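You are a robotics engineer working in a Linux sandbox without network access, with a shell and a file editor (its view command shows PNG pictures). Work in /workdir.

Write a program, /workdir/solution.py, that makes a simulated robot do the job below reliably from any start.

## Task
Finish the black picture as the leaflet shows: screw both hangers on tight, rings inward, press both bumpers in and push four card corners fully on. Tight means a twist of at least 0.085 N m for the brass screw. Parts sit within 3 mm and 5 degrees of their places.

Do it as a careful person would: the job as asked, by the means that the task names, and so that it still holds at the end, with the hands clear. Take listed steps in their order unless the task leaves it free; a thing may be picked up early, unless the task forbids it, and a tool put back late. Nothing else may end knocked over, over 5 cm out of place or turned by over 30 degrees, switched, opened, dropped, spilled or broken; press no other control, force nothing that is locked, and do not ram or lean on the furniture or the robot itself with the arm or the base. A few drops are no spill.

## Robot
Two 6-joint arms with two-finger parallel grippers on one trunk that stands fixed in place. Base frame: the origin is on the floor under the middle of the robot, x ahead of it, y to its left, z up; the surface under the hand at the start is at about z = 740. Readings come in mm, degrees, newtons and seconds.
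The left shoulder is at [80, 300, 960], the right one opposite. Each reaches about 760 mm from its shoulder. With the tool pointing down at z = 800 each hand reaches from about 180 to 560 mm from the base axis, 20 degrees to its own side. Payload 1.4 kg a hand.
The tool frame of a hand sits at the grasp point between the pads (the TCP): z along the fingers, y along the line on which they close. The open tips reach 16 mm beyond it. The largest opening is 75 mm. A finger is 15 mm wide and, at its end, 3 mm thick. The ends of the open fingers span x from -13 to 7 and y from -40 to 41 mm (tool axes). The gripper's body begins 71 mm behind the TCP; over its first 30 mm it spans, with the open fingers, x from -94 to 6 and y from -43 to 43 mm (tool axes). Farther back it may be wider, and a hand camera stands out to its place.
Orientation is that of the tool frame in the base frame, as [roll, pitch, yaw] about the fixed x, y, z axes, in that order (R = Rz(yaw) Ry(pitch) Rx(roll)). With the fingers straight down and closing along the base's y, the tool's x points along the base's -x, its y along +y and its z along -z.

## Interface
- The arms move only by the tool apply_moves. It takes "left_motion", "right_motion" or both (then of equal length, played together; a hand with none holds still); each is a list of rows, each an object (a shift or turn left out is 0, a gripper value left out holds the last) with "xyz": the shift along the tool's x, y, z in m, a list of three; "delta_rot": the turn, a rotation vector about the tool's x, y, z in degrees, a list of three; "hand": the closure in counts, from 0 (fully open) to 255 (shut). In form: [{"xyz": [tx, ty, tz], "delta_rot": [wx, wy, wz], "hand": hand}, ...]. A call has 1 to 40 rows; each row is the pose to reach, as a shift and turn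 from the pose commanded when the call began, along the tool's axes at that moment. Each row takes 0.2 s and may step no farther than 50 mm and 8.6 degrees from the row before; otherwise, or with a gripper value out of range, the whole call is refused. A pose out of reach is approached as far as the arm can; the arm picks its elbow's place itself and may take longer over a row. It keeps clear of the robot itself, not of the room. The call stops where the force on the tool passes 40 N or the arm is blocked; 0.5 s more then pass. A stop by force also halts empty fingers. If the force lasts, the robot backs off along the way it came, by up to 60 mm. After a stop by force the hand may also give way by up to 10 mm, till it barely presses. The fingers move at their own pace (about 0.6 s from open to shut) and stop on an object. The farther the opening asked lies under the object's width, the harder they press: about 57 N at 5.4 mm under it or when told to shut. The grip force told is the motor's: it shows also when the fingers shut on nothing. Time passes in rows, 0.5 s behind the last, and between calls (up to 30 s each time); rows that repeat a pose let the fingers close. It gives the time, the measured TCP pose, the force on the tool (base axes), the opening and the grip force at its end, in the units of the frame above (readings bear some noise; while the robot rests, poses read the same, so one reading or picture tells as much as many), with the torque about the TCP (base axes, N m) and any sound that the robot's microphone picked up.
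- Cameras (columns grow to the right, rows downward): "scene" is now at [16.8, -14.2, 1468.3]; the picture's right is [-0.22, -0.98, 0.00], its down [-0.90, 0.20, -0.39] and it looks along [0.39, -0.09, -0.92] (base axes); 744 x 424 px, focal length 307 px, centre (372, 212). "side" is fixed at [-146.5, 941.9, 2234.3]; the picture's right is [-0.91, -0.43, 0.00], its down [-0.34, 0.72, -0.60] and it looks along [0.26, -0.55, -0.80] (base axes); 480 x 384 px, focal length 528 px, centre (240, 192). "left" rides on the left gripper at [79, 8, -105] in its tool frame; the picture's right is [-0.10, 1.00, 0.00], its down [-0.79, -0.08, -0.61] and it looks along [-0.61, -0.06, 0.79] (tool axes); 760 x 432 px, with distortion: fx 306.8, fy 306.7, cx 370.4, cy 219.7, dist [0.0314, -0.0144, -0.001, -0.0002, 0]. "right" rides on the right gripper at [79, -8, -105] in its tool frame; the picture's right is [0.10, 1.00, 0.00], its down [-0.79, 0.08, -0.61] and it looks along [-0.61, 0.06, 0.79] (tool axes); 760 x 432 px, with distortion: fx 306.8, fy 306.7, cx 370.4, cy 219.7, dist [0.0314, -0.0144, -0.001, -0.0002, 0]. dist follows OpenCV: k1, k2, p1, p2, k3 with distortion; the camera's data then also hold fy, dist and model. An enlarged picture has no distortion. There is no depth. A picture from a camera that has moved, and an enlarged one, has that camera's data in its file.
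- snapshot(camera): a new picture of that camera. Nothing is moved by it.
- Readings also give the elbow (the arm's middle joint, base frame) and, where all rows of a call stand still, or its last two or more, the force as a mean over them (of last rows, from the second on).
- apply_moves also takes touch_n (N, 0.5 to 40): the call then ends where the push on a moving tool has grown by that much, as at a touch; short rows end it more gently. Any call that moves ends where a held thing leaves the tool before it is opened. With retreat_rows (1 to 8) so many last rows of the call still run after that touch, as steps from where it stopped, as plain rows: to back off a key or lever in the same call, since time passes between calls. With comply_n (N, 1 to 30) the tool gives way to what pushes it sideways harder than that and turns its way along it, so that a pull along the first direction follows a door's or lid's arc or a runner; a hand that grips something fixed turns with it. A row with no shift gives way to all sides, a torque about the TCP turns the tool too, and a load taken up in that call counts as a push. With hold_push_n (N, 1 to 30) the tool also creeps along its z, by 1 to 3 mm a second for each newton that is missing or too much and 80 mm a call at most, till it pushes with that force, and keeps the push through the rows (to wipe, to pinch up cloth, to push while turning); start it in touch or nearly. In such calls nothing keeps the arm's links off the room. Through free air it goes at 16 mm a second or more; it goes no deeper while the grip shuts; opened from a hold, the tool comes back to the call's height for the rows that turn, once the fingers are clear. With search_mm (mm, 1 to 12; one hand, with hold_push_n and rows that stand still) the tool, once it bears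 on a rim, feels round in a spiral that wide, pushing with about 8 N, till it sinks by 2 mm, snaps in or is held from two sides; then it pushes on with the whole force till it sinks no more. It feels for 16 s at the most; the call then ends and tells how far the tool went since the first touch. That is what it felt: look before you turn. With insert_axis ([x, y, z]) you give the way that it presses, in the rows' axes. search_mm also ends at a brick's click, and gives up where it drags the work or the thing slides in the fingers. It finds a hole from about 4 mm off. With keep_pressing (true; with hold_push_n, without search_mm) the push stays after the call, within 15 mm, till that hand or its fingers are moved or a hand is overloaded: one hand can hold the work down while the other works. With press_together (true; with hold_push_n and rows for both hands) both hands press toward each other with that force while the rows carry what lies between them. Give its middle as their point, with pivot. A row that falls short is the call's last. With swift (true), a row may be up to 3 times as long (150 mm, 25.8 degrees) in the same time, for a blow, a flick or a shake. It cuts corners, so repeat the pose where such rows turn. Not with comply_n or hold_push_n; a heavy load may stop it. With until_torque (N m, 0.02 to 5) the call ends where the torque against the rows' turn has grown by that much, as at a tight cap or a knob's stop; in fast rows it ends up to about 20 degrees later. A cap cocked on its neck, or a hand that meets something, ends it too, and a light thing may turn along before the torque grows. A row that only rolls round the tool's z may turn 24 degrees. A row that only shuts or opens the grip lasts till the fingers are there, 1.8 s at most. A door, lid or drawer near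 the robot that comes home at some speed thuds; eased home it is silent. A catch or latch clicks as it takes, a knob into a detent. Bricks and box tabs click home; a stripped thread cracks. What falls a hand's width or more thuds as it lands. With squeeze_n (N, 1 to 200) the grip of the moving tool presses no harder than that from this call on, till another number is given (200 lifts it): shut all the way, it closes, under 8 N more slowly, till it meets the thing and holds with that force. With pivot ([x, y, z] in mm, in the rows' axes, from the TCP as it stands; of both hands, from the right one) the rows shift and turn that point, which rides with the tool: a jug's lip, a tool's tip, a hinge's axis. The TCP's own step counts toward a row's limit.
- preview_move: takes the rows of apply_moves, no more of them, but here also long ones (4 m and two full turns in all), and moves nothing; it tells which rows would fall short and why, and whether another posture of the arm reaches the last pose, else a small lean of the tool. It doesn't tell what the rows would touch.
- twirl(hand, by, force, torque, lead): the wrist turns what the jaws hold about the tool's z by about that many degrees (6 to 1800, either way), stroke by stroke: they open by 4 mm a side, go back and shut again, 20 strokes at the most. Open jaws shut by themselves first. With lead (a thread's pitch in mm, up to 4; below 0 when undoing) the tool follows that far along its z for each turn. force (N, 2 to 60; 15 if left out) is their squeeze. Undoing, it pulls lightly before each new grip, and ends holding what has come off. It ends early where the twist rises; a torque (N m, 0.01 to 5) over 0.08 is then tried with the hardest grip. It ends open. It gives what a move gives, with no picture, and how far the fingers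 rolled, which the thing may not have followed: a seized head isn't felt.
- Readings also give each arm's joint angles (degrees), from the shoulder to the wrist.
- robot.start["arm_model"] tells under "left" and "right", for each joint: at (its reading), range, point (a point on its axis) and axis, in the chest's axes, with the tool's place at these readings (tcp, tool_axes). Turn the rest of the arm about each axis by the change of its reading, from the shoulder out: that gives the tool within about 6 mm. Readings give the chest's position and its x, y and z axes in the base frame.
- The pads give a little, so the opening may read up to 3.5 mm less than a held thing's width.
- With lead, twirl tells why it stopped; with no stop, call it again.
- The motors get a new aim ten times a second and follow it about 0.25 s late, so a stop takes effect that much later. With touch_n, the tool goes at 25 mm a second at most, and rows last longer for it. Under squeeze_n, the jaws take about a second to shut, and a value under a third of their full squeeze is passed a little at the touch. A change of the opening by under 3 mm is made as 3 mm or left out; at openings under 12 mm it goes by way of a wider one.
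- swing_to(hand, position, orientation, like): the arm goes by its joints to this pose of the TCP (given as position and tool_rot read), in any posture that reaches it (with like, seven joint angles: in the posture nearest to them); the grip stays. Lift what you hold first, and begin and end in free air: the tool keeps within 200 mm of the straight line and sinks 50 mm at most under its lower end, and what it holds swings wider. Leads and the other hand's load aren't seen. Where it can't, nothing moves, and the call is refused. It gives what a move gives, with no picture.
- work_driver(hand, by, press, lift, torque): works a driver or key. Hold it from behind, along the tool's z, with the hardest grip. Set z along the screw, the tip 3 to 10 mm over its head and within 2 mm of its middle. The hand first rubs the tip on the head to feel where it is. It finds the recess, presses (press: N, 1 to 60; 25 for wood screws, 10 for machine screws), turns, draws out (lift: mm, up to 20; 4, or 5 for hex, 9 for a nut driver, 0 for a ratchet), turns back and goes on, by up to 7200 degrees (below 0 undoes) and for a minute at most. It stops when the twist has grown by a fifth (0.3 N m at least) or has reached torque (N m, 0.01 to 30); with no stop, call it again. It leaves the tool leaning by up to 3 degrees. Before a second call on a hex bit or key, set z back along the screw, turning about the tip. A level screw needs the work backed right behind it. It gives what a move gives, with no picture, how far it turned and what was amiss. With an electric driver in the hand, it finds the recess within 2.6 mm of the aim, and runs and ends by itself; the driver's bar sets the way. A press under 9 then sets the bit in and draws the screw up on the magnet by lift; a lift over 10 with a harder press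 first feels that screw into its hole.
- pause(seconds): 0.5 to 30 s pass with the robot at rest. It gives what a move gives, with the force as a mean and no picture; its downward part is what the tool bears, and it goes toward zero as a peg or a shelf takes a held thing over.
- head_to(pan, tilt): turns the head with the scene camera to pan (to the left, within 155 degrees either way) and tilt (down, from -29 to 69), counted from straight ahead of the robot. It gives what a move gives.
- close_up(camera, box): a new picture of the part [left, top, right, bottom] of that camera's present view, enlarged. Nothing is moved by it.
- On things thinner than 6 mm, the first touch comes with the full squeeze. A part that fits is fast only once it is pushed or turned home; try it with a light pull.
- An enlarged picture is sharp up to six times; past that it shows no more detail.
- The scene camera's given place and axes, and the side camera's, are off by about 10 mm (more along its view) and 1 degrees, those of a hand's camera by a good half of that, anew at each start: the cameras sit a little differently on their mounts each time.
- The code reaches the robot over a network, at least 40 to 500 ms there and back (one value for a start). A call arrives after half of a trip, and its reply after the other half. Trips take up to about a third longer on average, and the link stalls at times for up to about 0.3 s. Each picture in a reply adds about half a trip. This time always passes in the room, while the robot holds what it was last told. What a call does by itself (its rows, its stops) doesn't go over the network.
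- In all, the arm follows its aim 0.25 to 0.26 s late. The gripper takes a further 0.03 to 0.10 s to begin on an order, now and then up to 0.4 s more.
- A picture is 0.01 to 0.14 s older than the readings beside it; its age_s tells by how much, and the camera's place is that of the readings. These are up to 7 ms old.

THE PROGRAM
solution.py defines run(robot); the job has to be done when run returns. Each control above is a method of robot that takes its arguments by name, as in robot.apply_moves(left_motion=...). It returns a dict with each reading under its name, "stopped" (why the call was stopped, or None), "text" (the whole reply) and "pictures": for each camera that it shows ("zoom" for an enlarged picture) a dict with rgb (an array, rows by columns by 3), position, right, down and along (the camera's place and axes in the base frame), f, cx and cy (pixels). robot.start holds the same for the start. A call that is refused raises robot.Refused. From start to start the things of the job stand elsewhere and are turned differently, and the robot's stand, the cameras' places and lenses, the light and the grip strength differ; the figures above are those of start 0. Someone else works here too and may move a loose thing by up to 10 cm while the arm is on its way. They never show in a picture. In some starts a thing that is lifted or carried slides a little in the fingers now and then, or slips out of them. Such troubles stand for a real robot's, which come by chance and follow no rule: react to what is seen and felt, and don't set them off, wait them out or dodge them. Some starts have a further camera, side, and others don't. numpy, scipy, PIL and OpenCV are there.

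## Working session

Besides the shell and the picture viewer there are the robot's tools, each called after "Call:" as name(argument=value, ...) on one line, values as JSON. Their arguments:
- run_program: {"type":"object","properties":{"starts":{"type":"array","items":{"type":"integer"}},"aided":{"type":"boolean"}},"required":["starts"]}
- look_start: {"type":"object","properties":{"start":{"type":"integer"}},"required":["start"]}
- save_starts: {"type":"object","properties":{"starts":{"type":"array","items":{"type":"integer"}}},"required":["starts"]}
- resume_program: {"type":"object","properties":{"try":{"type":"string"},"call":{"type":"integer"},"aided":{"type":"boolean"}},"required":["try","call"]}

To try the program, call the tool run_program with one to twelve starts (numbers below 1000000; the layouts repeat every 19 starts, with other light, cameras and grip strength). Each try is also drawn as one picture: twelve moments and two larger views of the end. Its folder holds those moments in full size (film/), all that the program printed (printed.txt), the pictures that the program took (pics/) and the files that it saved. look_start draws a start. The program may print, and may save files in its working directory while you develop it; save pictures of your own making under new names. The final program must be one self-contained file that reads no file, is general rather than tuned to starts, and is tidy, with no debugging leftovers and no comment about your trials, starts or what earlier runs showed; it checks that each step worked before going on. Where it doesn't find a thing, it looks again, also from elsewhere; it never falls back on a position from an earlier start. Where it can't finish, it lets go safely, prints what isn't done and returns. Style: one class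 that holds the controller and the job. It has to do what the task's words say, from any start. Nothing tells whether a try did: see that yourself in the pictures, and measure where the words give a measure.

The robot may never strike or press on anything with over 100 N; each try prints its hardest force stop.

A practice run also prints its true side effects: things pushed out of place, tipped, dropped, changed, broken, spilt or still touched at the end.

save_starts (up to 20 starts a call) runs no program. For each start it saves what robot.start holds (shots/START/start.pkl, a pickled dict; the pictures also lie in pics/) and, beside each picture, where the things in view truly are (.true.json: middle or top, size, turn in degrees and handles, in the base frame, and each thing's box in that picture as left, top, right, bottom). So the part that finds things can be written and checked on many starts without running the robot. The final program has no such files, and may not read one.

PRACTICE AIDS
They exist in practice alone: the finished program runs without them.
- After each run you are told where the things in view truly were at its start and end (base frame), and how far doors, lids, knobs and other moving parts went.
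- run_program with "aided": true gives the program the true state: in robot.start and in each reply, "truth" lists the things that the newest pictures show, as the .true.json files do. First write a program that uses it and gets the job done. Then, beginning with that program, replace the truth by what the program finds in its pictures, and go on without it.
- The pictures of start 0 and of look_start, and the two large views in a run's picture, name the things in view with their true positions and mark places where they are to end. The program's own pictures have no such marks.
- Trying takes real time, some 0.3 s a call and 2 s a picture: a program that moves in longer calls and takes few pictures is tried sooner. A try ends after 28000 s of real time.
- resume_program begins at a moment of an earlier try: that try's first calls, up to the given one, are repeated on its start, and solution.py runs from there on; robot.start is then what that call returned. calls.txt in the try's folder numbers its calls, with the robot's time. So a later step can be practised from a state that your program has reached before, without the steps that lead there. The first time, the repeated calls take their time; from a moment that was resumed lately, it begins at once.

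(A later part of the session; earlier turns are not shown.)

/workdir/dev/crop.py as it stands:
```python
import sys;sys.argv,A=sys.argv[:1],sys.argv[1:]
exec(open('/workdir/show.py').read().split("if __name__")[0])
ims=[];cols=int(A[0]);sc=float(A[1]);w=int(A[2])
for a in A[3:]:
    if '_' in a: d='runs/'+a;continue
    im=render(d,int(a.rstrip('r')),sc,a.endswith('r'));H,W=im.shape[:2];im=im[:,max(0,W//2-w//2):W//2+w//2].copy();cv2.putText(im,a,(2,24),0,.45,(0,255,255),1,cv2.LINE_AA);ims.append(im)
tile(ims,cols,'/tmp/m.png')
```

View /tmp/m.png

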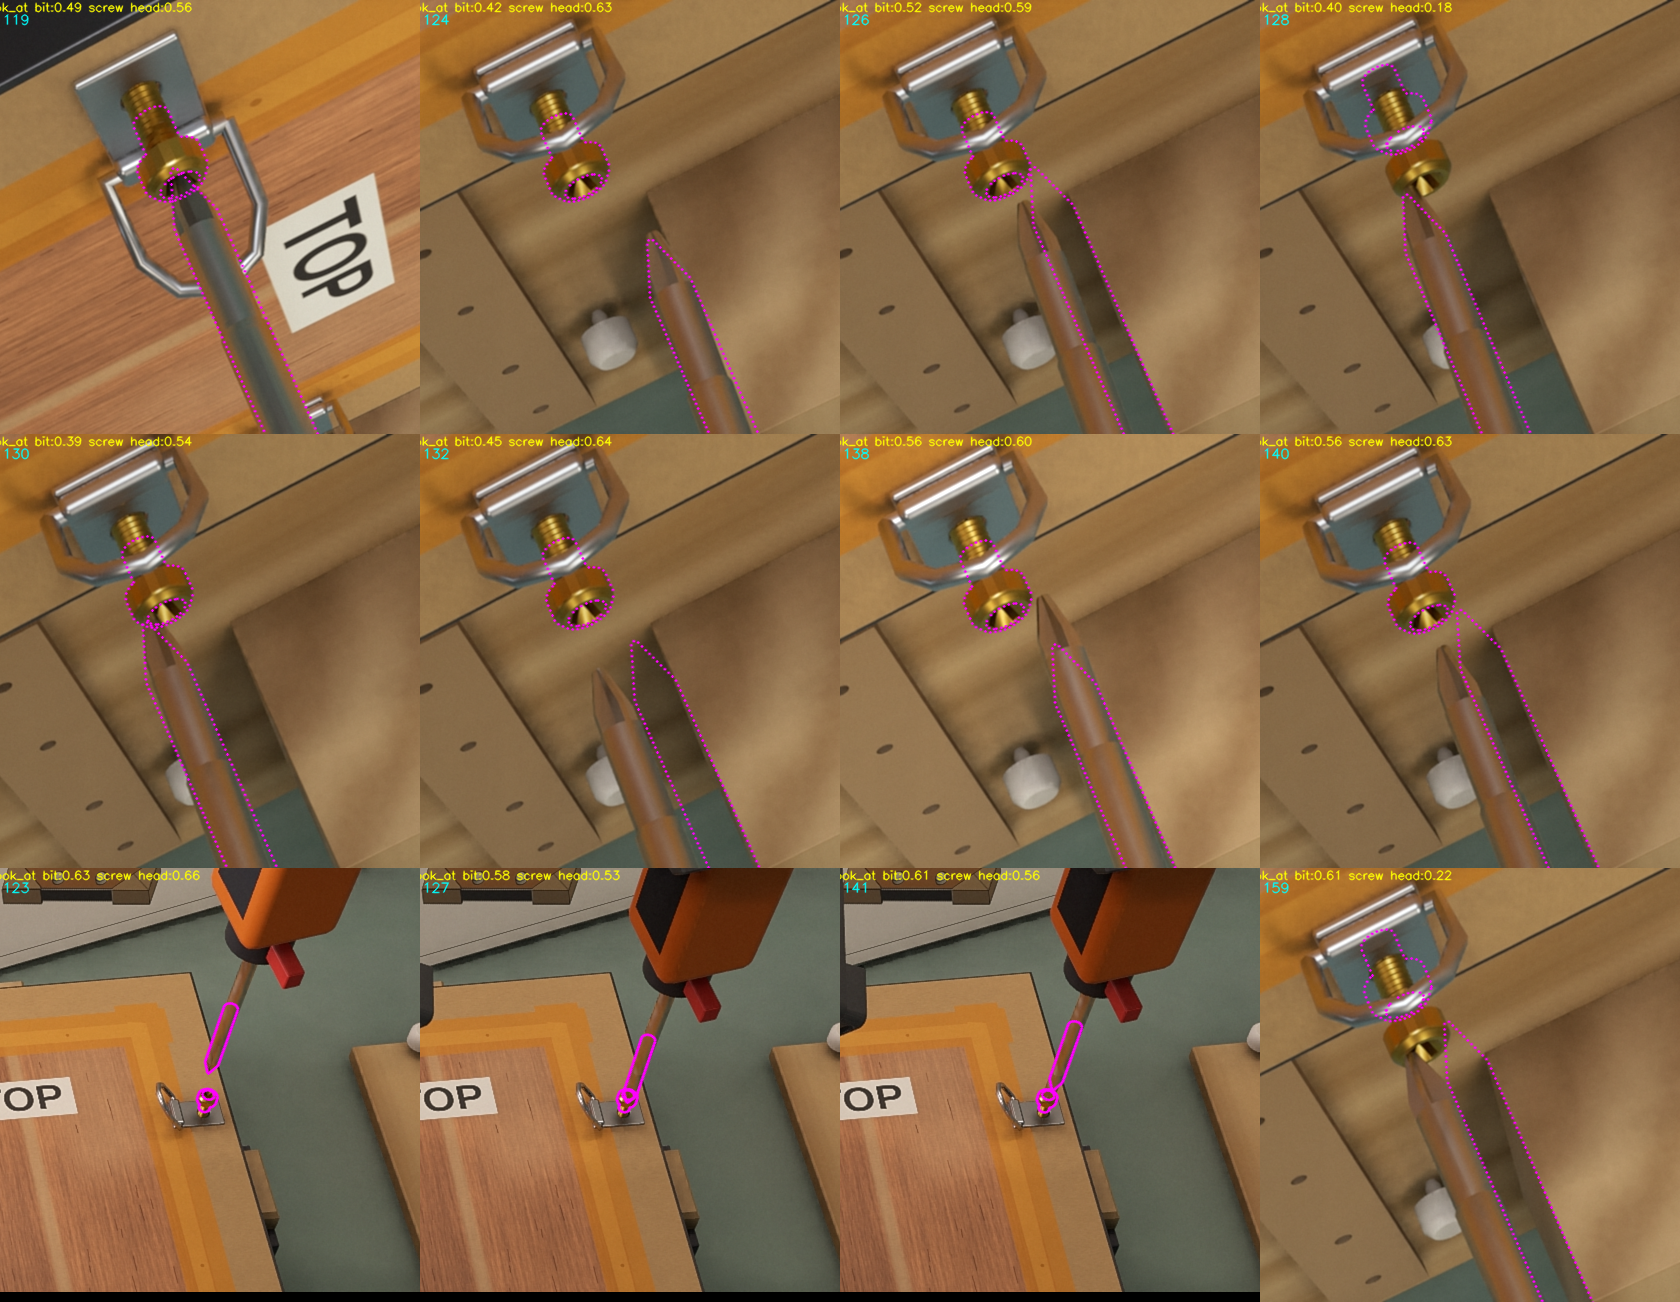

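```bash
cd /workdir; cat src/b_shapes.py src/c_vision.py
```

```text
# ---------------------------------------------------------------- the things

def brick(x, y, z):
    return np.array(list(itertools.product(x, y, z)), float)


def circle(radius, x=0.0, y=0.0, z=0.0, count=24):
    angles = np.arange(count) * 2 * np.pi / count
    return np.c_[x + radius * np.cos(angles), y + radius * np.sin(angles), np.full(count, float(z))]


def lathe(*profile):
    return np.vstack([circle(radius, z=z) for radius, z in profile])


def wire(points, radius):
    """One round rod for each stretch between the points."""
    rods = []
        across = np.linalg.svd((b - a)[None])[2][1:]
        rim = circle(radius, count=10)[:, :2] @ across
        rods.append(np.vstack([a + rim, b + rim]))
    return rods


def shape(name, pieces, pitch, loops=(), **more):
    """A thing made of convex pieces, with flat loops drawn on it.

    The pitch is the spacing of the points at which its outline is tested.
    """
    points = np.vstack(list(pieces) + [loop for loop, _ in loops])
    middle = (points.min(0) + points.max(0)) / 2
    few = points[np.unique((points @ brick(*[(-1, 0.01, 1.02)] * 3).T).argmax(0))]
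    return Record(name=name, pieces=pieces, loops=loops, pitch=pitch, points=points, few=few,
                  middle=middle, radius=norm(points - middle).max(), **more)


def pinches(place, width, pad, pitches, squeeze, flips=(0, 180), play=6, worth=1.0):
    """Ways to pinch a thing across the y axis of a place on it, with the pad's point there.

    The grips are the thing's poses in tool axes. Holds of less worth are for tight spots.
    """
    return [Record(grip=inverse(place @ DOWN @ turn('y', pitch) @ turn('z', flip) @ shift(*np.negative(pad))),
                   width=width, opening=width + 2 * play, squeeze=squeeze, pitch=pitch, worth=worth)
            for pitch in pitches for flip in flips]


def resting(model, *turns):
    """The poses in which the thing, so turned, stands on the origin."""
    turns = np.array(turns)
    x, y, _ = carry(turns, model.middle).T
    return shift(-x, -y, -carry(turns, model.points)[..., 2].min(1)) @ turns


TABLE_Z, BOARD_Z, PICTURE_Z = 740.0, 751.0, 824.0
PICTURE_HALF, PICTURE_THICKNESS = np.array([125.0, 100.0]), 22.0
SCREW_HOLES = ((35.75, 85.25), (35.75, -85.25))
BUMPER_HOLES = ((-109.4, 30.1), (-109.4, -30.1))
SCREW_TRAVEL, CRADLE_TRAVEL = 9.45, 43.0
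QUADRANTS = ((1, 1), (-1, 1), (-1, -1), (1, -1))
UPRIGHT, ROUND = np.eye(4), turn('z', np.arange(0.0, 360, 10))
ALL_ROUND, SLANTS = np.arange(-180.0, 180, 5), np.arange(-50.0, 51, 10)

# The picture's origin is in the middle of its back, with x toward its top.
PICTURE = shape('picture', [], 5, [(np.c_[np.multiply((124.2, 98.7), QUADRANTS), np.zeros(4)], 1)]
                + [(circle(2.6, *hole, count=16), -1) for hole in SCREW_HOLES + BUMPER_HOLES])
# How yellow its back is: the rim, the tape, the panel and the label, as (near, far, half width, shade).
PICTURE_PATTERN = ((-125, 125, 100, 1.0), (-105, 105, 79, 2.0), (-81, 81, 56, 0.9), (50, 72, 25, 0.0))

# Of each part: the turns that leave it alike, how far it wobbles in the fingers,
# the range of its tints, the score that marks a find, its holds, the ways in which it may rest, those in which it
# waits for a new hold, and the tilts from which it drops into these.
RING_PLANE = shift(13.6, 0, 3) @ turn('y', -56)
RING = carry(RING_PLANE, np.vstack([(0, -7, 0), (0, -9.5, 0), np.roll(circle(9.5, 10.8, count=12), 3, 0)[:7],
                                    (0, 9.5, 0), (0, 7, 0)]))
RING_HOLDS = pinches(RING_PLANE @ shift(8.5) @ turn('y', 56), 21.6, (0.5, 0, 10), ALL_ROUND, 25)
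HANGER = shape('hanger', [brick((-8.4, 15.4), (-7.2, 7.2), (0, 1.55)), brick((11.5, 15.5), (-7.2, 7.2), (1.55, 4.4))]
               + wire(RING, 1.1), 1.2, [(circle(3.17, z=1.55, count=16), 0), (circle(3.17, count=16)[::-1], 0)],
               alike=UPRIGHT[None], wobble=(0.8, 0.9, 0.8, 2.5, 2.5, 4), tints=((-1, -1), (0.26, 0.42)), sure=0.6, tilts=[UPRIGHT],
               holds=RING_HOLDS + pinches(shift(-1, 0, 0.7), 14.4, (0, 0, 12), ALL_ROUND, 25))
ASKEW = (25, -25, 155, -155)
HANGER.holds += pinches(RING_PLANE @ shift(8) @ turn('y', 56), 21.6, (0, 0, 11), SLANTS, 12, ASKEW, 3.5, 0.3)
HANGER.holds += pinches(shift(-3, 0, 0.7), 14.4, (0, 0, 11), SLANTS - 60, 12, ASKEW, 5, 0.3)
for place in (RING_PLANE @ shift(17.5) @ turn('y', 90), shift(-4, 0, 0.8) @ turn('y', -90)):
    HANGER.holds += pinches(place @ turn('z', 90), 2, (0, 0, 11), SLANTS, 25, worth=0.33)
    for lean in (0, 20, -20):
        HANGER.holds += pinches(place @ shift(z=1.5) @ turn('y', lean) @ turn('z', 90), 2, (0, 0, 12.5), SLANTS[1::2], 25,
                                (0, 180) + ASKEW, 4.5, 0.25 - abs(lean) / 300)
HANGER.holds += [hold for aside in (-3, 0, 3.5) for hold in pinches(
    RING_PLANE @ shift(9) @ turn('y', 56), 21.6, (aside, 0, 12.5), SLANTS, 25, play=3, worth=0.7)]
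HANGER.rests = resting(HANGER, UPRIGHT, turn('y', 60), turn('y', 210), turn('x', 80), turn('x', -80))
HANGER.waits = HANGER.rests[:2]

SCREW = shape('screw', [lathe((1.8, 0), (2.5, 0.9), (2.5, 12)), lathe((4.5, 12), (4.5, 14.8), (3.6, 16))], 0.7,
              [(circle(2.85, z=16, count=16), 0)], alike=ROUND, wobble=(0.6, 0.5, 0.6, 4, 4, 1),
              tints=((0, 0.6), (2, 4)), sure=0.6, tilts=[UPRIGHT],
              holds=pinches(shift(z=13.4), 9, (0, 0, 11.5), ALL_ROUND, 25, (0,)))
SCREW.holds += pinches(shift(z=14.5), 9, (0, 0, 13.3), SLANTS, 25, (0,), 3, 0.6)
SCREW.rests = resting(SCREW, UPRIGHT, turn('y', 80), turn('y', 180), turn('y', 13))
SCREW.waits = SCREW.rests[:2]
SCREW_HEAD = shape('screw head', [lathe((2.5, 6), (2.5, 12)), SCREW.pieces[1]], 0.7, SCREW.loops)

BUMPER = shape('bumper', [lathe((1, 0), (2.4, 2.4), (2.4, 6)), lathe((7.5, 6), (7.5, 13), (5.3, 15.6))], 1,
               [(circle(5.3, z=15.6, count=16), 0)], alike=ROUND, wobble=(0.6, 0.5, 0.6, 2, 2, 1),
               tints=((-0.2, -0.3), (0.2, 0.32)), sure=0.65, tilts=turn('y', np.array([0.0, 14, -14])),
               holds=pinches(shift(z=10), 15, (0, 0, 12), ALL_ROUND, 25, (0,)))
BUMPER.holds += pinches(shift(z=11.8), 15, (0, 0, 12.5), SLANTS, 25, (0,), 3.5, 0.7)
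BUMPER.holds += pinches(shift(z=8.5), 15, (0, 0, 12), SLANTS + 180, 25, (0,), worth=0.9)
BUMPER.rests = resting(BUMPER, UPRIGHT, turn('y', 90), turn('y', 180), turn('y', 43))
BUMPER.waits = BUMPER.rests[:2]

# A corner stands on its mouth with its tip along z. It is held by its faces or, very gently, by a wall's ends.
CORNER_FACE = np.array([(x, 13.55, z) for x, z in ((-34.2, 0), (-36.8, 3.6), (0, 40.3), (36.8, 3.6), (34.2, 0))])
CORNER_FACES = [CORNER_FACE, CORNER_FACE * (-1, -1, 1)]
CORNER_TIP, CORNER_DEPTH = np.array([0, 0, 40.3]), 37.8
CORNER = shape('corner', [np.vstack(CORNER_FACES)], 2, [(face, 0) for face in CORNER_FACES],
               alike=turn('z', np.array([0.0, 180])), wobble=(1.2, 0.6, 1.2, 0.4, 1.5, 1), tints=((0.08, 0.15), (0.45, 0.58)), sure=0.7,
               tilts=[UPRIGHT] + [turn('y', way) @ turn('x', -28) @ turn('y', -way) for way in (0, 110, -110)],
               holds=pinches(shift(z=31), 27, (0, 0, 11), np.arange(-50.0, 51, 10), 18, (0,))
               + pinches(shift(25, 0, 7), 27, (0, 0, 11), np.arange(80.0, 151, 10), 10)
               + [hold for wall in (45, -45) for pitch in np.arange(-40.0, 71, 5) for hold in pinches(
                   shift(z=3.55) @ turn('y', wall) @ shift(0, 2, 23) @ turn('y', -90) @ turn('x', -90),
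                   52, (0, 0, np.interp(pitch, (20, 60), (4, 10))), [pitch], 9)])
CORNER.rests = resting(CORNER, turn('x', 90), UPRIGHT, turn('y', 135))
CORNER.waits = CORNER.rests[:1]

PARTS_BOARD = shape('parts board', [brick((-130, 130), (-110, 110), (-11, 0))], 8)
CORNER_BOARD = shape('corner board', [brick((-120, 120), (-110, 110), (-11, 0))], 8)
CRADLE = shape('cradle', [brick((-139, 139), (-22, 22), (-84, -10))], 4, alike=UPRIGHT[None],
               holds=pinches(shift(-134, 0, -19), 44, (0, 0, 10), SLANTS, 200)
               + pinches(shift(-135, 0, -16), 44, (-5, 0, 10), SLANTS, 200, worth=0.9))
LEAFLET_LEAN = turn('y', 31)
LEAFLET = shape('leaflet', [carry(LEAFLET_LEAN, brick((0, 1), (-212, 212), (0, 300)))], 12)
BLOCK = shape('tool block', [brick((-35, 35), (-52.5, 52.5), (0, 70))], 4, [(circle(5, z=70, count=12), -1)])
DRIVER = shape('driver', [np.vstack([circle(radius, 15 * x, 15 * y, z, 12) for x, y in QUADRANTS
                                     for radius, z in ((2, 111), (6, 115), (6, 216), (2, 220))])], 4,
               alike=turn('z', np.array([0.0, 90, 180, 270])),
               holds=pinches(shift(z=172), 42, (-6, 0, -4), np.arange(-90.0, -34, 5), 200, (0,), 0))
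DRIVER.room = (-26, -24, 60), (26, 24, 222)
DRIVER.few = np.vstack([DRIVER.few, brick((0,), (0,), range(0, 100, 12)), circle(28, z=100, count=8)])
BIT = shape('bit', [lathe((0.4, 0), (3.1, 7.5), (3.1, 45))], 0.7)
FINGER_END = np.array([(6.3, 0, -6), (6.3, 0, 13.2), (4.5, 0, 15), (-5.3, 0, 15), (-24, 0, -6),
                       (5.8, 6, -6), (5.8, 2.3, 13), (4.2, 1.8, 14.7), (-5.3, 1.8, 14.7), (-22, 4, -6)])
FINGER = np.vstack([FINGER_END, brick((-70, 7), (0, 26), (-60,))])
PALM = brick((-94, 8), (-66, 66), (-100, -60))
FINGERS = shape('fingers', [(FINGER_END + (0, FULL_OPENING / 2, 0)) * (1, sign, 1) for sign in (1, -1)], 0.5)


def corner_seat(quadrant):
    """The pose of a fitted corner in the picture's axes."""
    return (shift(*PICTURE_HALF * quadrant, -PICTURE_THICKNESS / 2) @ turn('z', np.degrees(np.arctan2(*quadrant[::-1])))
            @ turn('y', 90) @ turn('z', 90) @ shift(z=-CORNER_DEPTH))


def corner_entries():
    """Poses, from its seat, in which a corner hangs partly on; and how much worse each is than straight and deep."""
    poses, costs = [], []
    for skew, aside, depth in itertools.product((0, 9, -9, 17, -17, 25, -25), (0, 8, -8, 15, -15, 19, -19), (15, 19, 23)):
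        widest = max(depth * np.tan(np.radians(45 + sign * skew)) + sign * aside for sign in (1, -1))
        if abs(aside) + depth < CORNER_DEPTH - 3 and widest < 33:
            poses.append(shift(z=CORNER_DEPTH) @ turn('y', skew) @ shift(-aside, 0, -depth))
            costs.append(0.01 * abs(skew) + 0.005 * abs(aside) + 0.03 * (23 - depth))
    return np.array(poses), np.array(costs)


# ---------------------------------------------------------------- pictures

def view_of(picture, pose):
    """A picture together with the pose of the camera that took it."""
    return Record(image=picture['rgb'].astype(np.float32), pose=pose, hidden=np.zeros(picture['rgb'].shape[:2], np.uint8),
                  focal=np.array([picture['f'], picture.get('fy', picture['f'])], float),
                  centre=np.array([picture['cx'], picture['cy']], float) - 0.5,
                  distortion=np.array(picture.get('dist', np.zeros(5)), float))


def project(view, points):
    local = (points - view.pose[:3, 3]) @ view.pose[:3, :3]
    x, y = np.moveaxis(local[..., :2] / np.maximum(local[..., 2:], 1), -1, 0)
    k1, k2, p1, p2, _ = view.distortion
    square = np.minimum(x * x + y * y, 2.6)
    gain = 1 + k1 * square + k2 * square**2
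    bent = [x * gain + 2 * p1 * x * y + p2 * (square + 2 * x * x),
            y * gain + 2 * p2 * x * y + p1 * (square + 2 * y * y)]
    return np.stack(bent, -1) * view.focal + view.centre


def rays(view, pixels):
    flat = (np.reshape(pixels, (-1, 1, 2)) - view.centre) / view.focal
    flat = cv2.undistortPoints(flat, np.eye(3), view.distortion).reshape(-1, 2)
    return unit(np.c_[flat, np.ones(len(flat))] @ view.pose[:3, :3].T)


def on_level(view, pixels, z):
    """Where the pixels' rays meet the level z."""
    along = rays(view, pixels)
    return view.pose[:3, 3] + along * ((z - view.pose[2, 3]) / along[:, 2])[:, None]


def in_picture(view, pixels, margin=0.0):
    size = np.array(view.image.shape[1::-1])
    return ((pixels >= margin) & (pixels <= size - 1 - margin)).all(-1)


def sample(image, pixels):
    pixels = pixels.astype(np.float32)
    return cv2.remap(image, pixels[..., 0], pixels[..., 1], cv2.INTER_LINEAR, borderMode=cv2.BORDER_REPLICATE)


def blur(image, sigma):
    return cv2.GaussianBlur(image, (0, 0), sigma)


def aimed_view(view, point, reach, grain):
    """The view as by a camera aimed at the point, at grain mm a pixel."""
    along = point - view.pose[:3, 3]
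    right = unit(np.cross(view.pose[:3, 1], along))
    axes = np.c_[right, np.cross(unit(along), right), unit(along)]
    half, focal = int(reach / grain), norm(along) / grain
    row, column = np.mgrid[-half:half + 1, -half:half + 1]
    pixels = project(view, view.pose[:3, 3] + np.dstack([column, row, np.full(row.shape, focal)]) @ axes.T)
    image = sample(blur(view.image, max(0.3, 0.45 * view.focal[0] / focal)), pixels)
    return Record(image=image, pose=pose_of(view.pose[:3, 3], axes), focal=np.full(2, focal),
                  centre=np.full(2, float(half)), distortion=np.zeros(5), hidden=~in_view(view, pixels))


def outline(view, model, pose, coarseness=1.0):
    """Points of the model's outline in this view, their outward normals in the picture and their shades.

    A shade of 1 says that the inside is the brighter side, -1 the darker, 0 either.
    """
    starts, ends, owners, shades, hulls = [], [], [], [], []
    for index, piece in enumerate(model.pieces):
        pixels = project(view, carry(pose, piece))
        order = cv2.convexHull(pixels.astype(np.float32), returnPoints=False).ravel()
        hulls.append(pixels[order])
        starts.append(piece[order])
        ends.append(piece[np.roll(order, -1)])
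        owners += [index] * len(order)
        shades += [0] * len(order)
    eye = carry(inverse(pose), view.pose[:3, 3])
    for loop, shade in model.loops:
        if unit(np.cross(loop[1] - loop[0], loop[2] - loop[1])) @ unit(eye - loop[0]) > 0.1:
            starts.append(np.roll(loop, -1, 0))
            ends.append(loop)
            owners += [-1] * len(loop)
            shades += [shade] * len(loop)
    if not starts:
        return np.zeros((0, 3)), np.zeros((0, 2)), np.zeros(0)
    starts, ends, owners = np.vstack(starts), np.vstack(ends), np.array(owners)
    lengths = norm(np.cross(ends - starts, unit(starts - eye))) / (model.pitch * coarseness)
    lengths = np.maximum(lengths, np.where(owners < 0, 1 / coarseness, 1e-6))
    marks = np.arange(0.5, lengths.sum())
    edge = np.searchsorted(np.cumsum(lengths), marks)
    left = (np.cumsum(lengths)[edge] - marks) / lengths[edge]
    points = ends[edge] + (starts - ends)[edge] * left[:, None]
    tangents = unit(project(view, carry(pose, ends)) - project(view, carry(pose, starts)))[edge]
    normals = tangents[:, ::-1] * (1, -1)
    beyond = project(view, carry(pose, points)) + normals * 0.2 * view.focal[0] / norm(eye)
    free = np.ones(len(points), bool)
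    for index, hull in enumerate(hulls):
        outward = (np.roll(hull, -1, 0) - hull)[:, ::-1] * (1, -1)
        covered = (beyond @ outward.T < (hull * outward).sum(1)).all(1)
        free &= ~covered | (owners[edge] == index) | (owners[edge] < 0)
    return points[free], normals[free], np.array(shades)[edge][free]


def hide(view, pieces, rim=2):
    """Marks what the convex pieces cover in the view as not to be trusted."""
    for piece in pieces:
        hull = cv2.convexHull(np.clip(project(view, piece), -1e4, 1e4).astype(np.int32))
        cv2.fillConvexPoly(view.hidden, hull, 1)
        cv2.polylines(view.hidden, [hull], True, 1, max(1, 2 * rim))


def in_view(view, pixels):
    """Which of the pixels lie in the picture and are not hidden."""
    inside = in_picture(view, pixels, 3)
    column, row = np.rint(pixels * inside[..., None]).astype(int).T
    return inside & (view.hidden[row, column].T == 0)


def edge_field(image, faint=2.5):
    """Edge directions as complex numbers of the doubled angle, near 1 in size at clear edges."""
    smooth = blur(image, 0.7)
    slope = (cv2.Sobel(smooth, -1, 1, 0) + 1j * cv2.Sobel(smooth, -1, 0, 1)) / 8
    return (slope**2).sum(2) / ((np.abs(slope)**2).sum(2) + faint**2)


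def search(view, model, poses, reach, grain, keep=4, level=1e3):
    """Slides each pose up to reach across the view; gives the best matches as (score, pose).

    A change of height counts level times as much as one of place.
    """
    centre = np.mean([carry(pose, model.middle) for pose in poses], 0)
    near = aimed_view(view, centre, reach + 1.5 * model.radius + 8 * grain, grain)
    field = (edge_field(near.image, 6.0) * ~near.hidden).astype(np.complex64)
    span = int(reach / grain)
    windows = np.lib.stride_tricks.sliding_window_view(field, (2 * span + 1, 2 * span + 1))
    matches = []
    for pose in poses:
        points, normals, _ = outline(near, model, pose, 1.6)
        if len(points) < 8:
            continue
        corner = np.clip(np.rint(project(near, carry(pose, points))).astype(int) - span, 0, len(windows) - 1)
        wanted = ((normals[:, 0] - 1j * normals[:, 1])**2).astype(np.complex64)
        scores = np.tensordot(wanted, windows[corner[:, 1], corner[:, 0]], 1).real / len(points)
        row, column = np.unravel_index(scores.argmax(), scores.shape)
        middle = carry(pose, model.middle)
        ray, sight = rays(near, project(near, middle) + (column - span, row - span))[0], middle - view.pose[:3, 3]
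        weighted = ray * (1, 1, level**2)
        matches.append((float(scores.max()), shift(*ray * (weighted @ sight) / (weighted @ ray) - sight) @ pose))
    return sorted(matches, key=lambda match: -match[0])[:keep]


def likeness(view, model, pose):
    """How well the model, so posed, accounts for the picture (0 to 1), and the colour inside it."""
    near = aimed_view(view, carry(pose, model.middle), 1.3 * model.radius + 3, model.pitch / 2)
    points, normals, _ = outline(near, model, pose)
    field = edge_field(near.image, 6.0) * ~near.hidden
    column, row = np.rint(project(near, carry(pose, points)) + normals * [[[-0.7]], [[0.7]]]).astype(int).T
    agreement = (field[row, column].T * (normals[:, 0] - 1j * normals[:, 1])**2).real.max(0).mean()
    shown, near.hidden = ~near.hidden, np.zeros(field.shape, np.uint8)
    hide(near, [carry(pose, piece) for piece in model.pieces], 0)
    inside = near.image[(near.hidden > 0) & shown]
    return agreement, np.median(inside, axis=0) if len(inside) else np.zeros(3)


def nearest_edges(view, pixels, normals, shades, reach):
    """How far along each normal the likeliest edge lies, and how clear it is (0 to 1)."""
    steps = np.arange(-np.ceil(reach) - 1.5, np.ceil(reach) + 1.6, 0.5)
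    line = pixels[:, None] + normals[:, None] * steps[:, None]
    side = normals[:, None, ::-1] * (1, -1)
    strips = [sample(view.image, line + side * k) for k in (-1.2, 0, 1.2)]
    profile = sum(strips) / 3
    across = norm(profile[:, 4:] + profile[:, 3:-1] - profile[:, 1:-3] - profile[:, :-4]) / 3
    along = norm(strips[2] - strips[0])[:, 2:-2] / 2.4
    before, here, after = across[:, :-2], across[:, 1:-1], across[:, 2:]
    clear = np.clip((here**2 - along[:, 1:-1]**2) / (here**2 + along[:, 1:-1]**2 + 9), 0, 1)
    merit = clear * np.sqrt(here) * np.exp(-(steps[3:-3] / reach)**2) * ((here >= before) & (here > after))
    merit *= (profile[:, 5:-1] - profile[:, 1:-5]).sum(2) * shades[:, None] <= 0
    best = np.arange(len(pixels)), merit.argmax(1)
    curve = np.minimum(before[best] + after[best] - 2 * here[best], -1e-6)
    offsets = steps[3:-3][best[1]] + np.clip((before[best] - after[best]) / curve / 4, -0.3, 0.3)
    return offsets, clear[best] * (merit[best] > 0)


def align(view, model, pose, doubt, reaches):
    """Fits the model's outline to the edges in the view.

    The doubt is the covariance of the pose as stepped() moves it; the reaches
    are the search widths in pixels. Gives the pose, its new doubt and the
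    share of the outline that lies on clear edges.
    """
    prior, firmness, score = pose, inverse(doubt), 0.0
    for reach in reaches:
        points, normals, shades = outline(view, model, pose)
        pixels = project(view, carry(pose, points))
        seen = in_view(view, pixels)
        if seen.sum() < 12:
            return Record(pose=prior, doubt=inverse(firmness), score=0.0, seen=0.0)
        points, normals, pixels = points[seen], normals[seen], pixels[seen]
        offsets, clear = nearest_edges(view, pixels, normals, shades[seen], reach)
        world = carry(pose, points)
        motions = [axis for axis in np.eye(3)] + [np.radians(np.cross(axis, world - pose[:3, 3])) for axis in np.eye(3)]
        slopes = np.array([((project(view, world + 0.01 * motion) - pixels) * normals).sum(1) * 100
                           for motion in motions]).T
        step, drift = np.zeros(6), gap(pose, prior)
        for width in np.maximum(np.array([1, 0.5, 0.25, 0.15]) * reach, 0.6):
            weights = clear / (1 + ((offsets - slopes @ step) / width)**2)**2 / (2 * width)**2
            doubt = inverse(slopes.T * weights @ slopes + firmness)
            step = doubt @ (slopes.T @ (weights * offsets) - firmness @ drift)
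        pose = stepped(pose, step)
        score = np.mean(clear * np.exp(-((offsets - slopes @ step) / 1.5)**2))
    return Record(pose=pose, doubt=doubt, score=score, seen=seen.mean())


def merge(pose, doubt, fit, eye, scatter=0.25, depth_scatter=0.012):
    """Weighs a pose against a fit seen from the eye, whose depth is little sure. Gives the pose and its doubt."""
    sight = np.r_[fit.pose[:3, 3] - eye, 0, 0, 0]
    noise = fit.doubt + spread(*[scatter] * 3, 0.5, 0.5, 0.5) + np.outer(sight, sight) * depth_scatter**2
    gain = doubt @ inverse(doubt + noise)
    return stepped(pose, gain @ gap(fit.pose, pose)), doubt - gain @ doubt


def spread(*sigmas):
    return np.diag(np.square(np.array(sigmas, float)))


def whitener(doubt):
    return inverse(np.linalg.cholesky(doubt))


def plan_view(view, z, low, high, grain):
    """The level z as seen from above, with the place of each pixel."""
    x, y = np.meshgrid(np.arange(low[0], high[0], grain), np.arange(low[1], high[1], grain))
    places = np.dstack([x, y, np.full(x.shape, z)])
    pixels = project(view, places)
    return sample(view.image, pixels) * in_picture(view, pixels)[..., None], places


def tints(image):
    """How much redder than green, and how much greener than blue, each pixel is."""
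    red, green, blue = np.moveaxis(np.log(image + 8), -1, 0)
    return red - green, green - blue


def patches(mask, opening=0, least=1):
    """The pixels (column, row) of each patch of the mask, the largest first."""
    mask = mask.astype(np.uint8)
    if opening:
        mask = cv2.morphologyEx(mask, cv2.MORPH_OPEN, np.ones((opening, opening), np.uint8))
    _, labels, stats, _ = cv2.connectedComponentsWithStats(mask)
    return [np.argwhere(labels == label)[:, ::-1] for label in 1 + np.argsort(-stats[1:, 4]) if stats[label, 4] >= least]


def match_pattern(plan, places, pattern, yaws):
    """The score and pose at which a pattern of shaded rectangles fits a plan view best."""
    grain = places[0, 1, 0] - places[0, 0, 0]
    half = int((np.abs(pattern).max() + 25) / grain)
    y, x = np.mgrid[-half:half + 1, -half:half + 1] * grain
    matches = []
    for yaw in yaws:
        local = (x + 1j * y) * np.exp(-1j * np.radians(yaw))
        template = np.zeros(x.shape, np.float32)
        for near, far, width, shade in pattern:
            template[(local.real > near) & (local.real < far) & (np.abs(local.imag) < width)] = shade
        _, score, _, (column, row) = cv2.minMaxLoc(cv2.matchTemplate(plan, blur(template, 0.8), cv2.TM_CCOEFF_NORMED))
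        matches.append((score, shift(*places[row + half, column + half]) @ turn('z', yaw)))
    return max(matches, key=lambda match: match[0])


ON_LEVEL = spread(2, 2, 0.1, 0.3, 0.3, 5)
ARM_SCATTER = spread(0.35, 0.35, 0.3, 0.12, 0.12, 0.15)
```

```bash
cd /workdir; cat src/h_handle.py; grep -n "def find_driver" -A32 src/f_survey.py
```

```text
    # ------------------------------------------------------------ measuring

    def mask_parts(self, view, but=None):
        """Hides the known parts in the view, all but one and the plate under it."""
        for part in self.parts:
            poses = [self.tool(arm) @ arm.grip for arm in self.arms if arm.held is part] + [part.pose]
            if part is not but and poses[0] is not None and carry(inverse(view.pose), poses[0][:3, 3])[2] > 70:
                pieces = part.model.pieces[getattr(but, 'hanger', None) is part:]
                hide(view, [carry(poses[0], piece) for piece in pieces], 2 + int(view.focal[0] / 400))
        return view

    @staticmethod
    def reaches(view, model, pose):
        grain = norm(pose[:3, 3] - view.pose[:3, 3]) / view.focal[0]
        return np.maximum(np.array([1.2, 0.7, 0.35, 0.2]) * model.pitch**0.5 / grain, 2)

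    def refit(self, view, model, pose, reach, doubt, turns=(0.0,)):
        """Finds a resting part again within reach of the pose. Gives the fit."""
        middle = carry(pose, model.middle)
        poses = shift(*middle) @ turn('z', np.array(turns)) @ shift(*-middle) @ pose
        starts = [start for _, start in search(view, model, poses, reach, model.pitch / 3, 3, (doubt[0, 0] / doubt[2, 2])**0.5)]
        return max((align(view, model, start, doubt, self.reaches(view, model, pose)) for start in [pose] + starts),
                   key=lambda fit: fit.score * min(1, 0.5 + fit.seen))

    def see_part(self, arm, part, pose, reach, doubt):
        """Looks closely for the part near the pose. Gives the fit."""
        model = part.model
        view = self.mask_parts(self.look_at(arm, carry(pose, model.middle), model.radius + reach), part)
        round_on_end = len(model.alike) > 4 and abs(pose[2, 2]) > 0.95
        fit = self.refit(view, model, pose, reach, doubt, (0.0,) if round_on_end else np.arange(-2, 3) * min(reach, 8))
        fit.eye = view.pose[:3, 3]
        print('   see', part.name, gap(fit.pose, pose), round(fit.score, 2), round(fit.seen, 2), 'v', view.index)  # DEV
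        return fit

    def see_picture(self, arm):
        """The picture's pose as this arm finds it from where it is, as far as its camera shows it."""
        view = self.mask_parts(self.look(arm))
        starts = shift(*np.vstack([np.zeros(3), circle(3.5, count=4) @ turn('z', 45)[:3, :3]]).T) @ self.picture
        fit = max((align(view, PICTURE, start, spread(2, 2, 0.6, 0.15, 0.15, 0.7), (7, 5, 3, 2)) for start in starts),
                  key=lambda fit: fit.score - 0.015 * norm((fit.pose - self.picture)[:3, 3]))
        print('   picture', gap(fit.pose, self.picture), round(fit.score, 2), round(fit.seen, 2), 'v', view.index)  # DEV
        return fit.pose if fit.score > 0.5 and fit.seen > 0.17 else self.picture

    def holding(self, arm):
        return -4.5 < arm.opening - arm.hold.width < 3

    def see_held(self, arm):
        """Measures how the part sits in the fingers."""
        self.require(self.holding(arm), f'the {arm.held.model.name} is not in the hand')
        model, grip = arm.held.model, arm.grip
        view = self.look_at(arm, carry(self.tool(arm) @ grip, model.middle), model.radius + 6)
        view.pose = self.camera(arm)
        reaches, doubt = self.reaches(view, model, grip), spread(*model.wobble)
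        fit = align(view, model, grip, doubt, np.r_[1.5 * reaches[0], reaches])
        pitches = np.arange(-12.0, 13, 4) if fit.score > 0.7 else np.arange(-48.0, 49, 4)
        skews = np.array([0.0] if fit.score > 0.7 or model is not HANGER else [0.0, 12, -12, 25, -25])
        slips = (shift(z=10) @ turn('z', skews)[:, None] @ turn('y', pitches) @ shift(z=-10)).reshape(-1, 4, 4)
        firm = fit  # DEV
        for _, start in search(view, model, slips @ grip, 9, model.pitch / 3, 3, 1):
            slid = align(view, model, start, spread(1.5, 0.7, 1.5, 2, 5, 3), reaches)
            if slid.score * min(1, slid.seen / max(fit.seen, 0.3)) > fit.score + 0.12:
                fit, doubt = slid, spread(3, 3, 3, 10, 15, 10)
        print('   held', gap(fit.pose, grip), round(firm.score, 2), 'SLID' * (fit is not firm), round(fit.score, 2), round(fit.seen, 2), arm.opening, 'v', view.index)  # DEV
        self.require(fit.score > 0.3, f'the {model.name} is not seen in the hand')
        arm.grip, _ = merge(grip, 4 * doubt, fit, view.pose[:3, 3], 0.05, 0.04)

    # ------------------------------------------------------------ picking up and putting down

    @staticmethod
    def require(condition, trouble):
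        if not condition:
            raise RuntimeError(trouble)

    @staticmethod
    def tool_for(model, pose, grip, near):
        """The tool pose, nearest to the given one, that has a part at this pose in this grip."""
        tools = pose @ (turn('z', np.arange(0, 360, 0.5)) if len(model.alike) > 4 else model.alike) @ inverse(grip)
        return tools[norm(gap(tools, near)[:, 3:]).argmin()]

    def approach(self, arm, tools, opening=None):
        """Travels to the first of the tool poses that is free."""
        self.require(self.park(self.other(arm)), 'the other arm is in the way')
        for joints in self.joints_for(arm, np.array(tools)):
            if self.limit_margin(joints) > 1.5 and self.clearance(arm, joints, opening)[0] > 1:
                if self.travel(arm, joints, opening):
                    return
                self.require(not arm.held or self.holding(arm), 'the load has left the hand')
        self.require(False, 'there is no free way')

    def lose(self, part):
        """Forgets where the part is, and gives up the step."""
        part.hint, part.pose = carry(part.pose, part.model.middle), None
        self.require(False, f'the {part.model.name} is not where it was')

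    def close_in(self, move, part):
        """Takes the open fingers round the part, placing it anew from three views on the way.

        Gives the tool's pose, or None where the part turns out to lie otherwise than the move was planned for.
        """
        arm, hold, tool, model = move.arm, move.hold, move.tools[0], part.model
        opening = hold.opening
        self.approach(arm, [tool @ shift(-25, 0, -70), shift(z=45) @ self.backed(tool, 25),
                            self.backed(tool, 45), self.backed(tool, 25)], max(opening, 40))
        view = self.mask_parts(self.look_at(arm, carry(part.pose, model.middle), model.radius + 14), part)
        fit = self.identify(view, model, project(view, carry(part.pose, model.middle)), part.pose)
        print('   first', part.name, gap(fit.pose, part.pose) if fit.score else '', round(fit.score, 2), 'v', view.index)  # DEV
        if fit.score < 0.42:
            self.let_downs.append(carry(part.pose, model.middle))
            self.lose(part)
        part.pose, doubt = merge(fit.pose, spread(6, 6, 2, 1.5, 1.5, 10), fit, view.pose[:3, 3], 0.1)
        for distance, reach in ((12, 4), (0, 2)):
            tool = self.tool_for(model, part.pose, hold.grip, tool)
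            change = gap(tool, move.tools[0]) / (5, 5, 5, 10, 10, 10)
            if distance and norm(change) > 1 and self.ease(arm, tool[None], opening, (part.name,))[0] < 0.6 * move.merit:
                return None
            self.require(self.limit_margin(self.joints_for(arm, tool)) > 0.7, f'the {model.name} is out of reach')
            self.glide(arm, self.backed(tool, 2 * distance + 3), self.backed(tool, distance), stride=8 + distance, opening=opening)
            fit = self.see_part(arm, part, part.pose, reach, spread(4, 4, 2, 1.5, 1.5, 8))
            if distance and fit.score < 0.4:
                self.lose(part)
            if fit.score > 0.35:
                part.pose, doubt = merge(part.pose, doubt + spread(0.2, 0.2, 0.2, 0.1, 0.1, 0.1), fit, fit.eye, 0.1)
        return self.tool_for(model, part.pose, hold.grip, tool)

    def pinch(self, arm, part, hold, tool):
        """Shuts the fingers on the part, with the tool at this pose."""
        n = self.robot.n  # DEV
        error = self.settle(arm, tool, (0, 0, 11), 0.8, (1, 0.7, 1))
        self.require(error < 2, f'the fingers do not get to the {part.model.name}')
        self.set_jaws(arm, 0, hold.squeeze)
        arm.held, arm.hold, arm.source = part, hold, tool
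        arm.grip = inverse(self.tool(arm)) @ tool @ hold.grip
        arm.grip = shift(y=-carry(arm.grip @ inverse(hold.grip), (0, 0, 10))[1]) @ arm.grip
        print('   pinch', round(error, 2), self.robot.n - n, 'w', arm.opening, gap(arm.grip, hold.grip))  # DEV
        self.require(self.holding(arm), f'the fingers missed the {part.model.name}')

    def hover(self, move):
        """Carries the part to just over where the move puts it."""
        arm = move.arm
        tool = self.tool_for(arm.held.model, move.poses[1], arm.grip, move.tools[1])
        self.approach(arm, [self.backed(tool, 25), self.backed(tool, 35), self.backed(move.tools[1], 25)])
        self.see_held(arm)

    def tool_with(self, arm, pose):
        """The tool pose that has the held part at this pose."""
        tool = self.tool_for(arm.held.model, pose, arm.grip, self.tool(arm))
        self.require(self.limit_margin(self.joints_for(arm, tool)) > 0.7, 'the place is out of reach')
        return tool

    def lower(self, arm, goal, depth, rehearsals=(1, 1 / 2, 1 / 3)):
        """Rehearses the way to just over the goal (picture axes), then aims the held part that much under it.

        Gives where the part and the camera have got to, in the picture's axes.
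        """
        point = arm.grip[:3, 3]
        for height, learn in [(3.2, learn) for learn in rehearsals] + [(-depth, 0)]:
            tool = self.tool_with(arm, self.see_picture(arm) @ goal)
            self.require(self.swoop(arm, tool, point, height, learn), 'something is in the way')
            print('   swoop', gap(self.tool(arm) @ arm.grip, tool @ arm.grip)[:3], '#', self.robot.n)  # DEV
        self.see_held(arm)
        return (inverse(self.see_picture(arm)) @ self.tool(arm) @ np.array([arm.grip, self.camera(arm)]))[:, :3, 3]

    def gauge(self, arm, goal, rehearsals):
        """Sets the held part on the picture's back, which tells how far along its line of sight it is held."""
        place, eye = self.lower(arm, goal, 2.2, rehearsals)
        print('   gauge', place - goal[:3, 3])  # DEV
        step = self.picture[:3, :3] @ (eye - place) * np.clip(place[2], -2, 2) / (place - eye)[2]
        arm.grip = inverse(self.tool(arm)) @ shift(*step) @ self.tool(arm) @ arm.grip

    def set_down(self, move):
        """Leaves the held part on the picture's back, to be taken up anew."""
        arm, pose = move.arm, move.poses[1]
        self.hover(move)
        tool = self.tool_for(arm.held.model, pose, arm.grip, move.tools[1])
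        if self.ease(arm, tool[None], arm.opening, (arm.held.name,))[0] < 0:
            tool = move.tools[1]
        heights = [carry(place, arm.held.model.points)[:, 2].min() for place in (pose, tool @ arm.grip)]
        tool = shift(z=heights[0] - heights[1]) @ tool
        self.glide(arm, shift(z=5) @ tool, shift(z=2.5) @ tool)
        self.nudge(arm, (0, 0, tool[2, 3] - self.tool(arm)[2, 3] - 1.5))
        self.let_go(arm, move.rest)

    def let_go(self, arm, pose):
        """Opens the fingers and draws them back. The part is then taken to have the pose."""
        part, tool = arm.held, self.tool(arm)
        arm.held, arm.weight, part.pose, part.hint = None, 0.0, pose, tool[:3, 3]
        self.set_jaws(arm, arm.hold.opening)
        self.glide(arm, self.backed(tool, 28), stride=16)

    def bring(self, part, goals, costs=(0,)):
        """Takes the part in a hold that serves one of the goals (picture axes), if need be by way of the picture's back."""
        part.relays = 0
        for _ in range(7):
            move = self.choose_move(part, self.picture @ np.array(goals), costs)
            arm = move.arm
            print('move', part.name, arm.name, move.hold.width, move.hold.pitch, round(move.merit, 2), 'relay' * (move.rest is not None), '#', self.robot.n, self.robot.clock)  # DEV
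            tool = self.close_in(move, part)
            if tool is None:
                continue
            self.pinch(arm, part, move.hold, tool)
            self.glide(arm, shift(z=5) @ tool, self.backed(tool, 25))
            self.see_held(arm)
            if move.rest is None:
                return move
            self.set_down(move)
            part.relays += 1
        self.require(False, f'the {part.model.name} does not come to lie as needed')

    def choose_move(self, part, goals, costs):
        """The next move for the part; where there is none, a loose one of its kind takes its place."""
        for twin in [part] + [twin for twin in self.parts if twin.model is part.model and twin is not part]:
            if twin.pose is not None and (twin is part or not self.sits(twin, 25, 45)):
                part.pose, twin.pose, part.hint, twin.hint = twin.pose, part.pose, twin.hint, part.hint
                move = self.next_move(part, goals, costs)
                if move.merit > 0:
                    return move
        self.require(False, f'no {part.model.name} is found that a hand can take to its place')

97:    def find_driver(self, view):
98-        red, yellow = tints(blur(view.image, 0.8))
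99-        for patch in patches((red > 0.55) & (yellow > 0.7), 3, 100):
100-            middle = on_level(view, patch.mean(0), BOARD_Z + 175)[0]
101-            if norm(middle[:2] - self.boards[0][:2, 3]) < 220:
102-                break
103-        else:
104-            return False
105-        pose = shift(*middle[:2], self.boards[0][2, 3] + 6) @ turn('z', heading(self.boards[0]))
106-        near = self.look(None, carry(pose, brick((-50, 50), (-70, 70), (0, 225))))
107-        self.driver = self.match(near, DRIVER, pose @ turn('z', np.arange(-40.0, 41, 5)), 40, 1.2)
108-        self.driver.name, self.driver.model = 'driver', DRIVER
109-        pose = shift(*self.driver.pose[:2, 3], self.boards[0][2, 3]) @ turn('z', heading(self.boards[0]))
110-        self.block = self.match(near, BLOCK, pose @ turn('z', np.arange(-15.0, 16, 3)), 25, 1.2)
111-        self.set_box('block', self.block.pose, BLOCK.points.min(0), BLOCK.points.max(0))
112-        self.set_box('driver', self.driver.pose, *DRIVER.room)
113-        return self.driver.score > 0.3
114-
```

```bash
cd /workdir; cat dev/fake.py; python3 dev/crop.py 3 2 620 040_start8 119r 124r 138r 130r 155r 157r
```

```text
import glob,json,pickle,time,sys
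exec(''.join(open(f).read() for f in sorted(glob.glob('/workdir/src/[a-y]_*.py')))+open('/workdir/dev/hook.py').read())
def things(L): return list({(t['name'],tuple(t['centre'])):t for f in glob.glob(f'/workdir/shots/{L}/pics/*.true.json') for t in json.load(open(f))['things']}.values())
def fake(L):
    R=Record(start=pickle.load(open(f'/workdir/shots/{L}/start.pkl','rb')),n=0);job=PictureFitter(R);T={t['name']:t for t in things(L)}
    job.picture=shift(*FRAMES[L],824);self=job
    for a in job.arms: a.joints=a.aim=np.array([52.0*a.side,-22,112,84,0,-20*a.side]);a.calibrated=True
    self.set_box('table', shift(z=TABLE_Z), (0, -1500, -60), (1500, 1500, 0))
    self.set_box('picture', self.picture, (*-PICTURE_HALF, -PICTURE_THICKNESS), (*PICTURE_HALF, 0))
    self.set_box('cradle', self.picture, (-139, -22, -84), (139, 22, -10))
    self.set_box('cradle across', self.picture, (-22, -114, -84), (22, 114, -10))
    d=T['electric cross screwdriver'];D=shift(*d['centre'][:2],757)@turn('z',d['yaw']+90)
    job.driver=Record(name='driver',model=DRIVER,pose=D);B=D@shift(-85,30,-6);c=T.get('corner board') or dict(centre=np.mean([t['centre'] for t in things(L) if 'protector' in t['name']],0),yaw=T['corner protector']['yaw']+90);job.boards=[B,shift(*c['centre'][:2],751)@turn('z',c['yaw']+90)]
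    for m,p in zip((PARTS_BOARD,CORNER_BOARD),job.boards): self.set_box(m.name,p,m.points.min(0),m.points.max(0))
    self.set_box('rack', self.boards[0], (-21, -94, 0), (9, 79, 7))
    self.set_box('fence', self.picture, (-600, -900, -200), (800, -590, 800))
    l=T.get('hanger leaflet');LP=shift(*l['centre'][:2],740)@turn('z',l['yaw']+90)@shift(-78) if l else job.picture@shift(240,0,-84)
    self.set_box('leaflet', LP @ LEAFLET_LEAN, (-4, -220, 0), (60, 220, 308))
    self.set_box('block', D@shift(z=-6), BLOCK.points.min(0), BLOCK.points.max(0))
    self.set_box('driver', D, (-26, -24, 60), (26, 24, 222))
    true_parts(job,L)
    return job
def loadpic(f):
    p=json.load(open(f[:-4]+'.json'));p['rgb']=cv2.imread(f)[:,:,::-1].copy();return p
def offline(d,which=0):
    S=sorted(glob.glob(f'/workdir/runs/{d}/state_*.pkl'),key=lambda f:int(f.split('_')[-1][:-4]))
    job=PictureFitter.__new__(PictureFitter);job.robot=Record(n=0,clock=0);job.__dict__.update(pickle.load(open(S[which] if which<=0 else f'/workdir/runs/{d}/state_{which}.pkl','rb')))
    M={m.name:m for m in globals().values() if isinstance(m,Record) and hasattr(m,'pieces')}
    for p in job.parts+[job.driver]+getattr(job,'slots',[]):
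        if hasattr(p,'model'): p.model=M[p.model.name]
    for a in job.arms: a.__dict__.setdefault('pressing',np.zeros(6))
    V=pickle.load(open(f'/workdir/runs/{d}/views.pkl','rb'))
    F=sorted(glob.glob(f"/workdir/runs/{d}/pics/*.png"),key=lambda f:int(f.split('/')[-1].split('_')[0]))[-len(V):]
    def get(i):
        v=view_of(loadpic(F[i]),V[i]['pose'].copy());v.info=V[i];v.index=1000+i;T=V[i]['tool']
        if T is not None:
            hide(v,[carry(T,p) for p in [(FINGER+(0,V[i]['opening']/2,0))*(1,s,1) for s in (1,-1)]+[PALM]],2)
            a=[a for a in job.arms if a.name==V[i]['arm']][0];a.joints=job.joints_for(a,T)
        return v
    get.n=len(V);return job,get
def tile(ims,cols,out='/tmp/m.png'):
    h=max(i.shape[0] for i in ims);w=max(i.shape[1] for i in ims);M=np.zeros((h*((len(ims)+cols-1)//cols),w*cols,3),np.uint8)
    for k,i in enumerate(ims): M[k//cols*h:k//cols*h+i.shape[0],k%cols*w:k%cols*w+i.shape[1]]=i
    cv2.imwrite(out,M[:,:,::-1])
```

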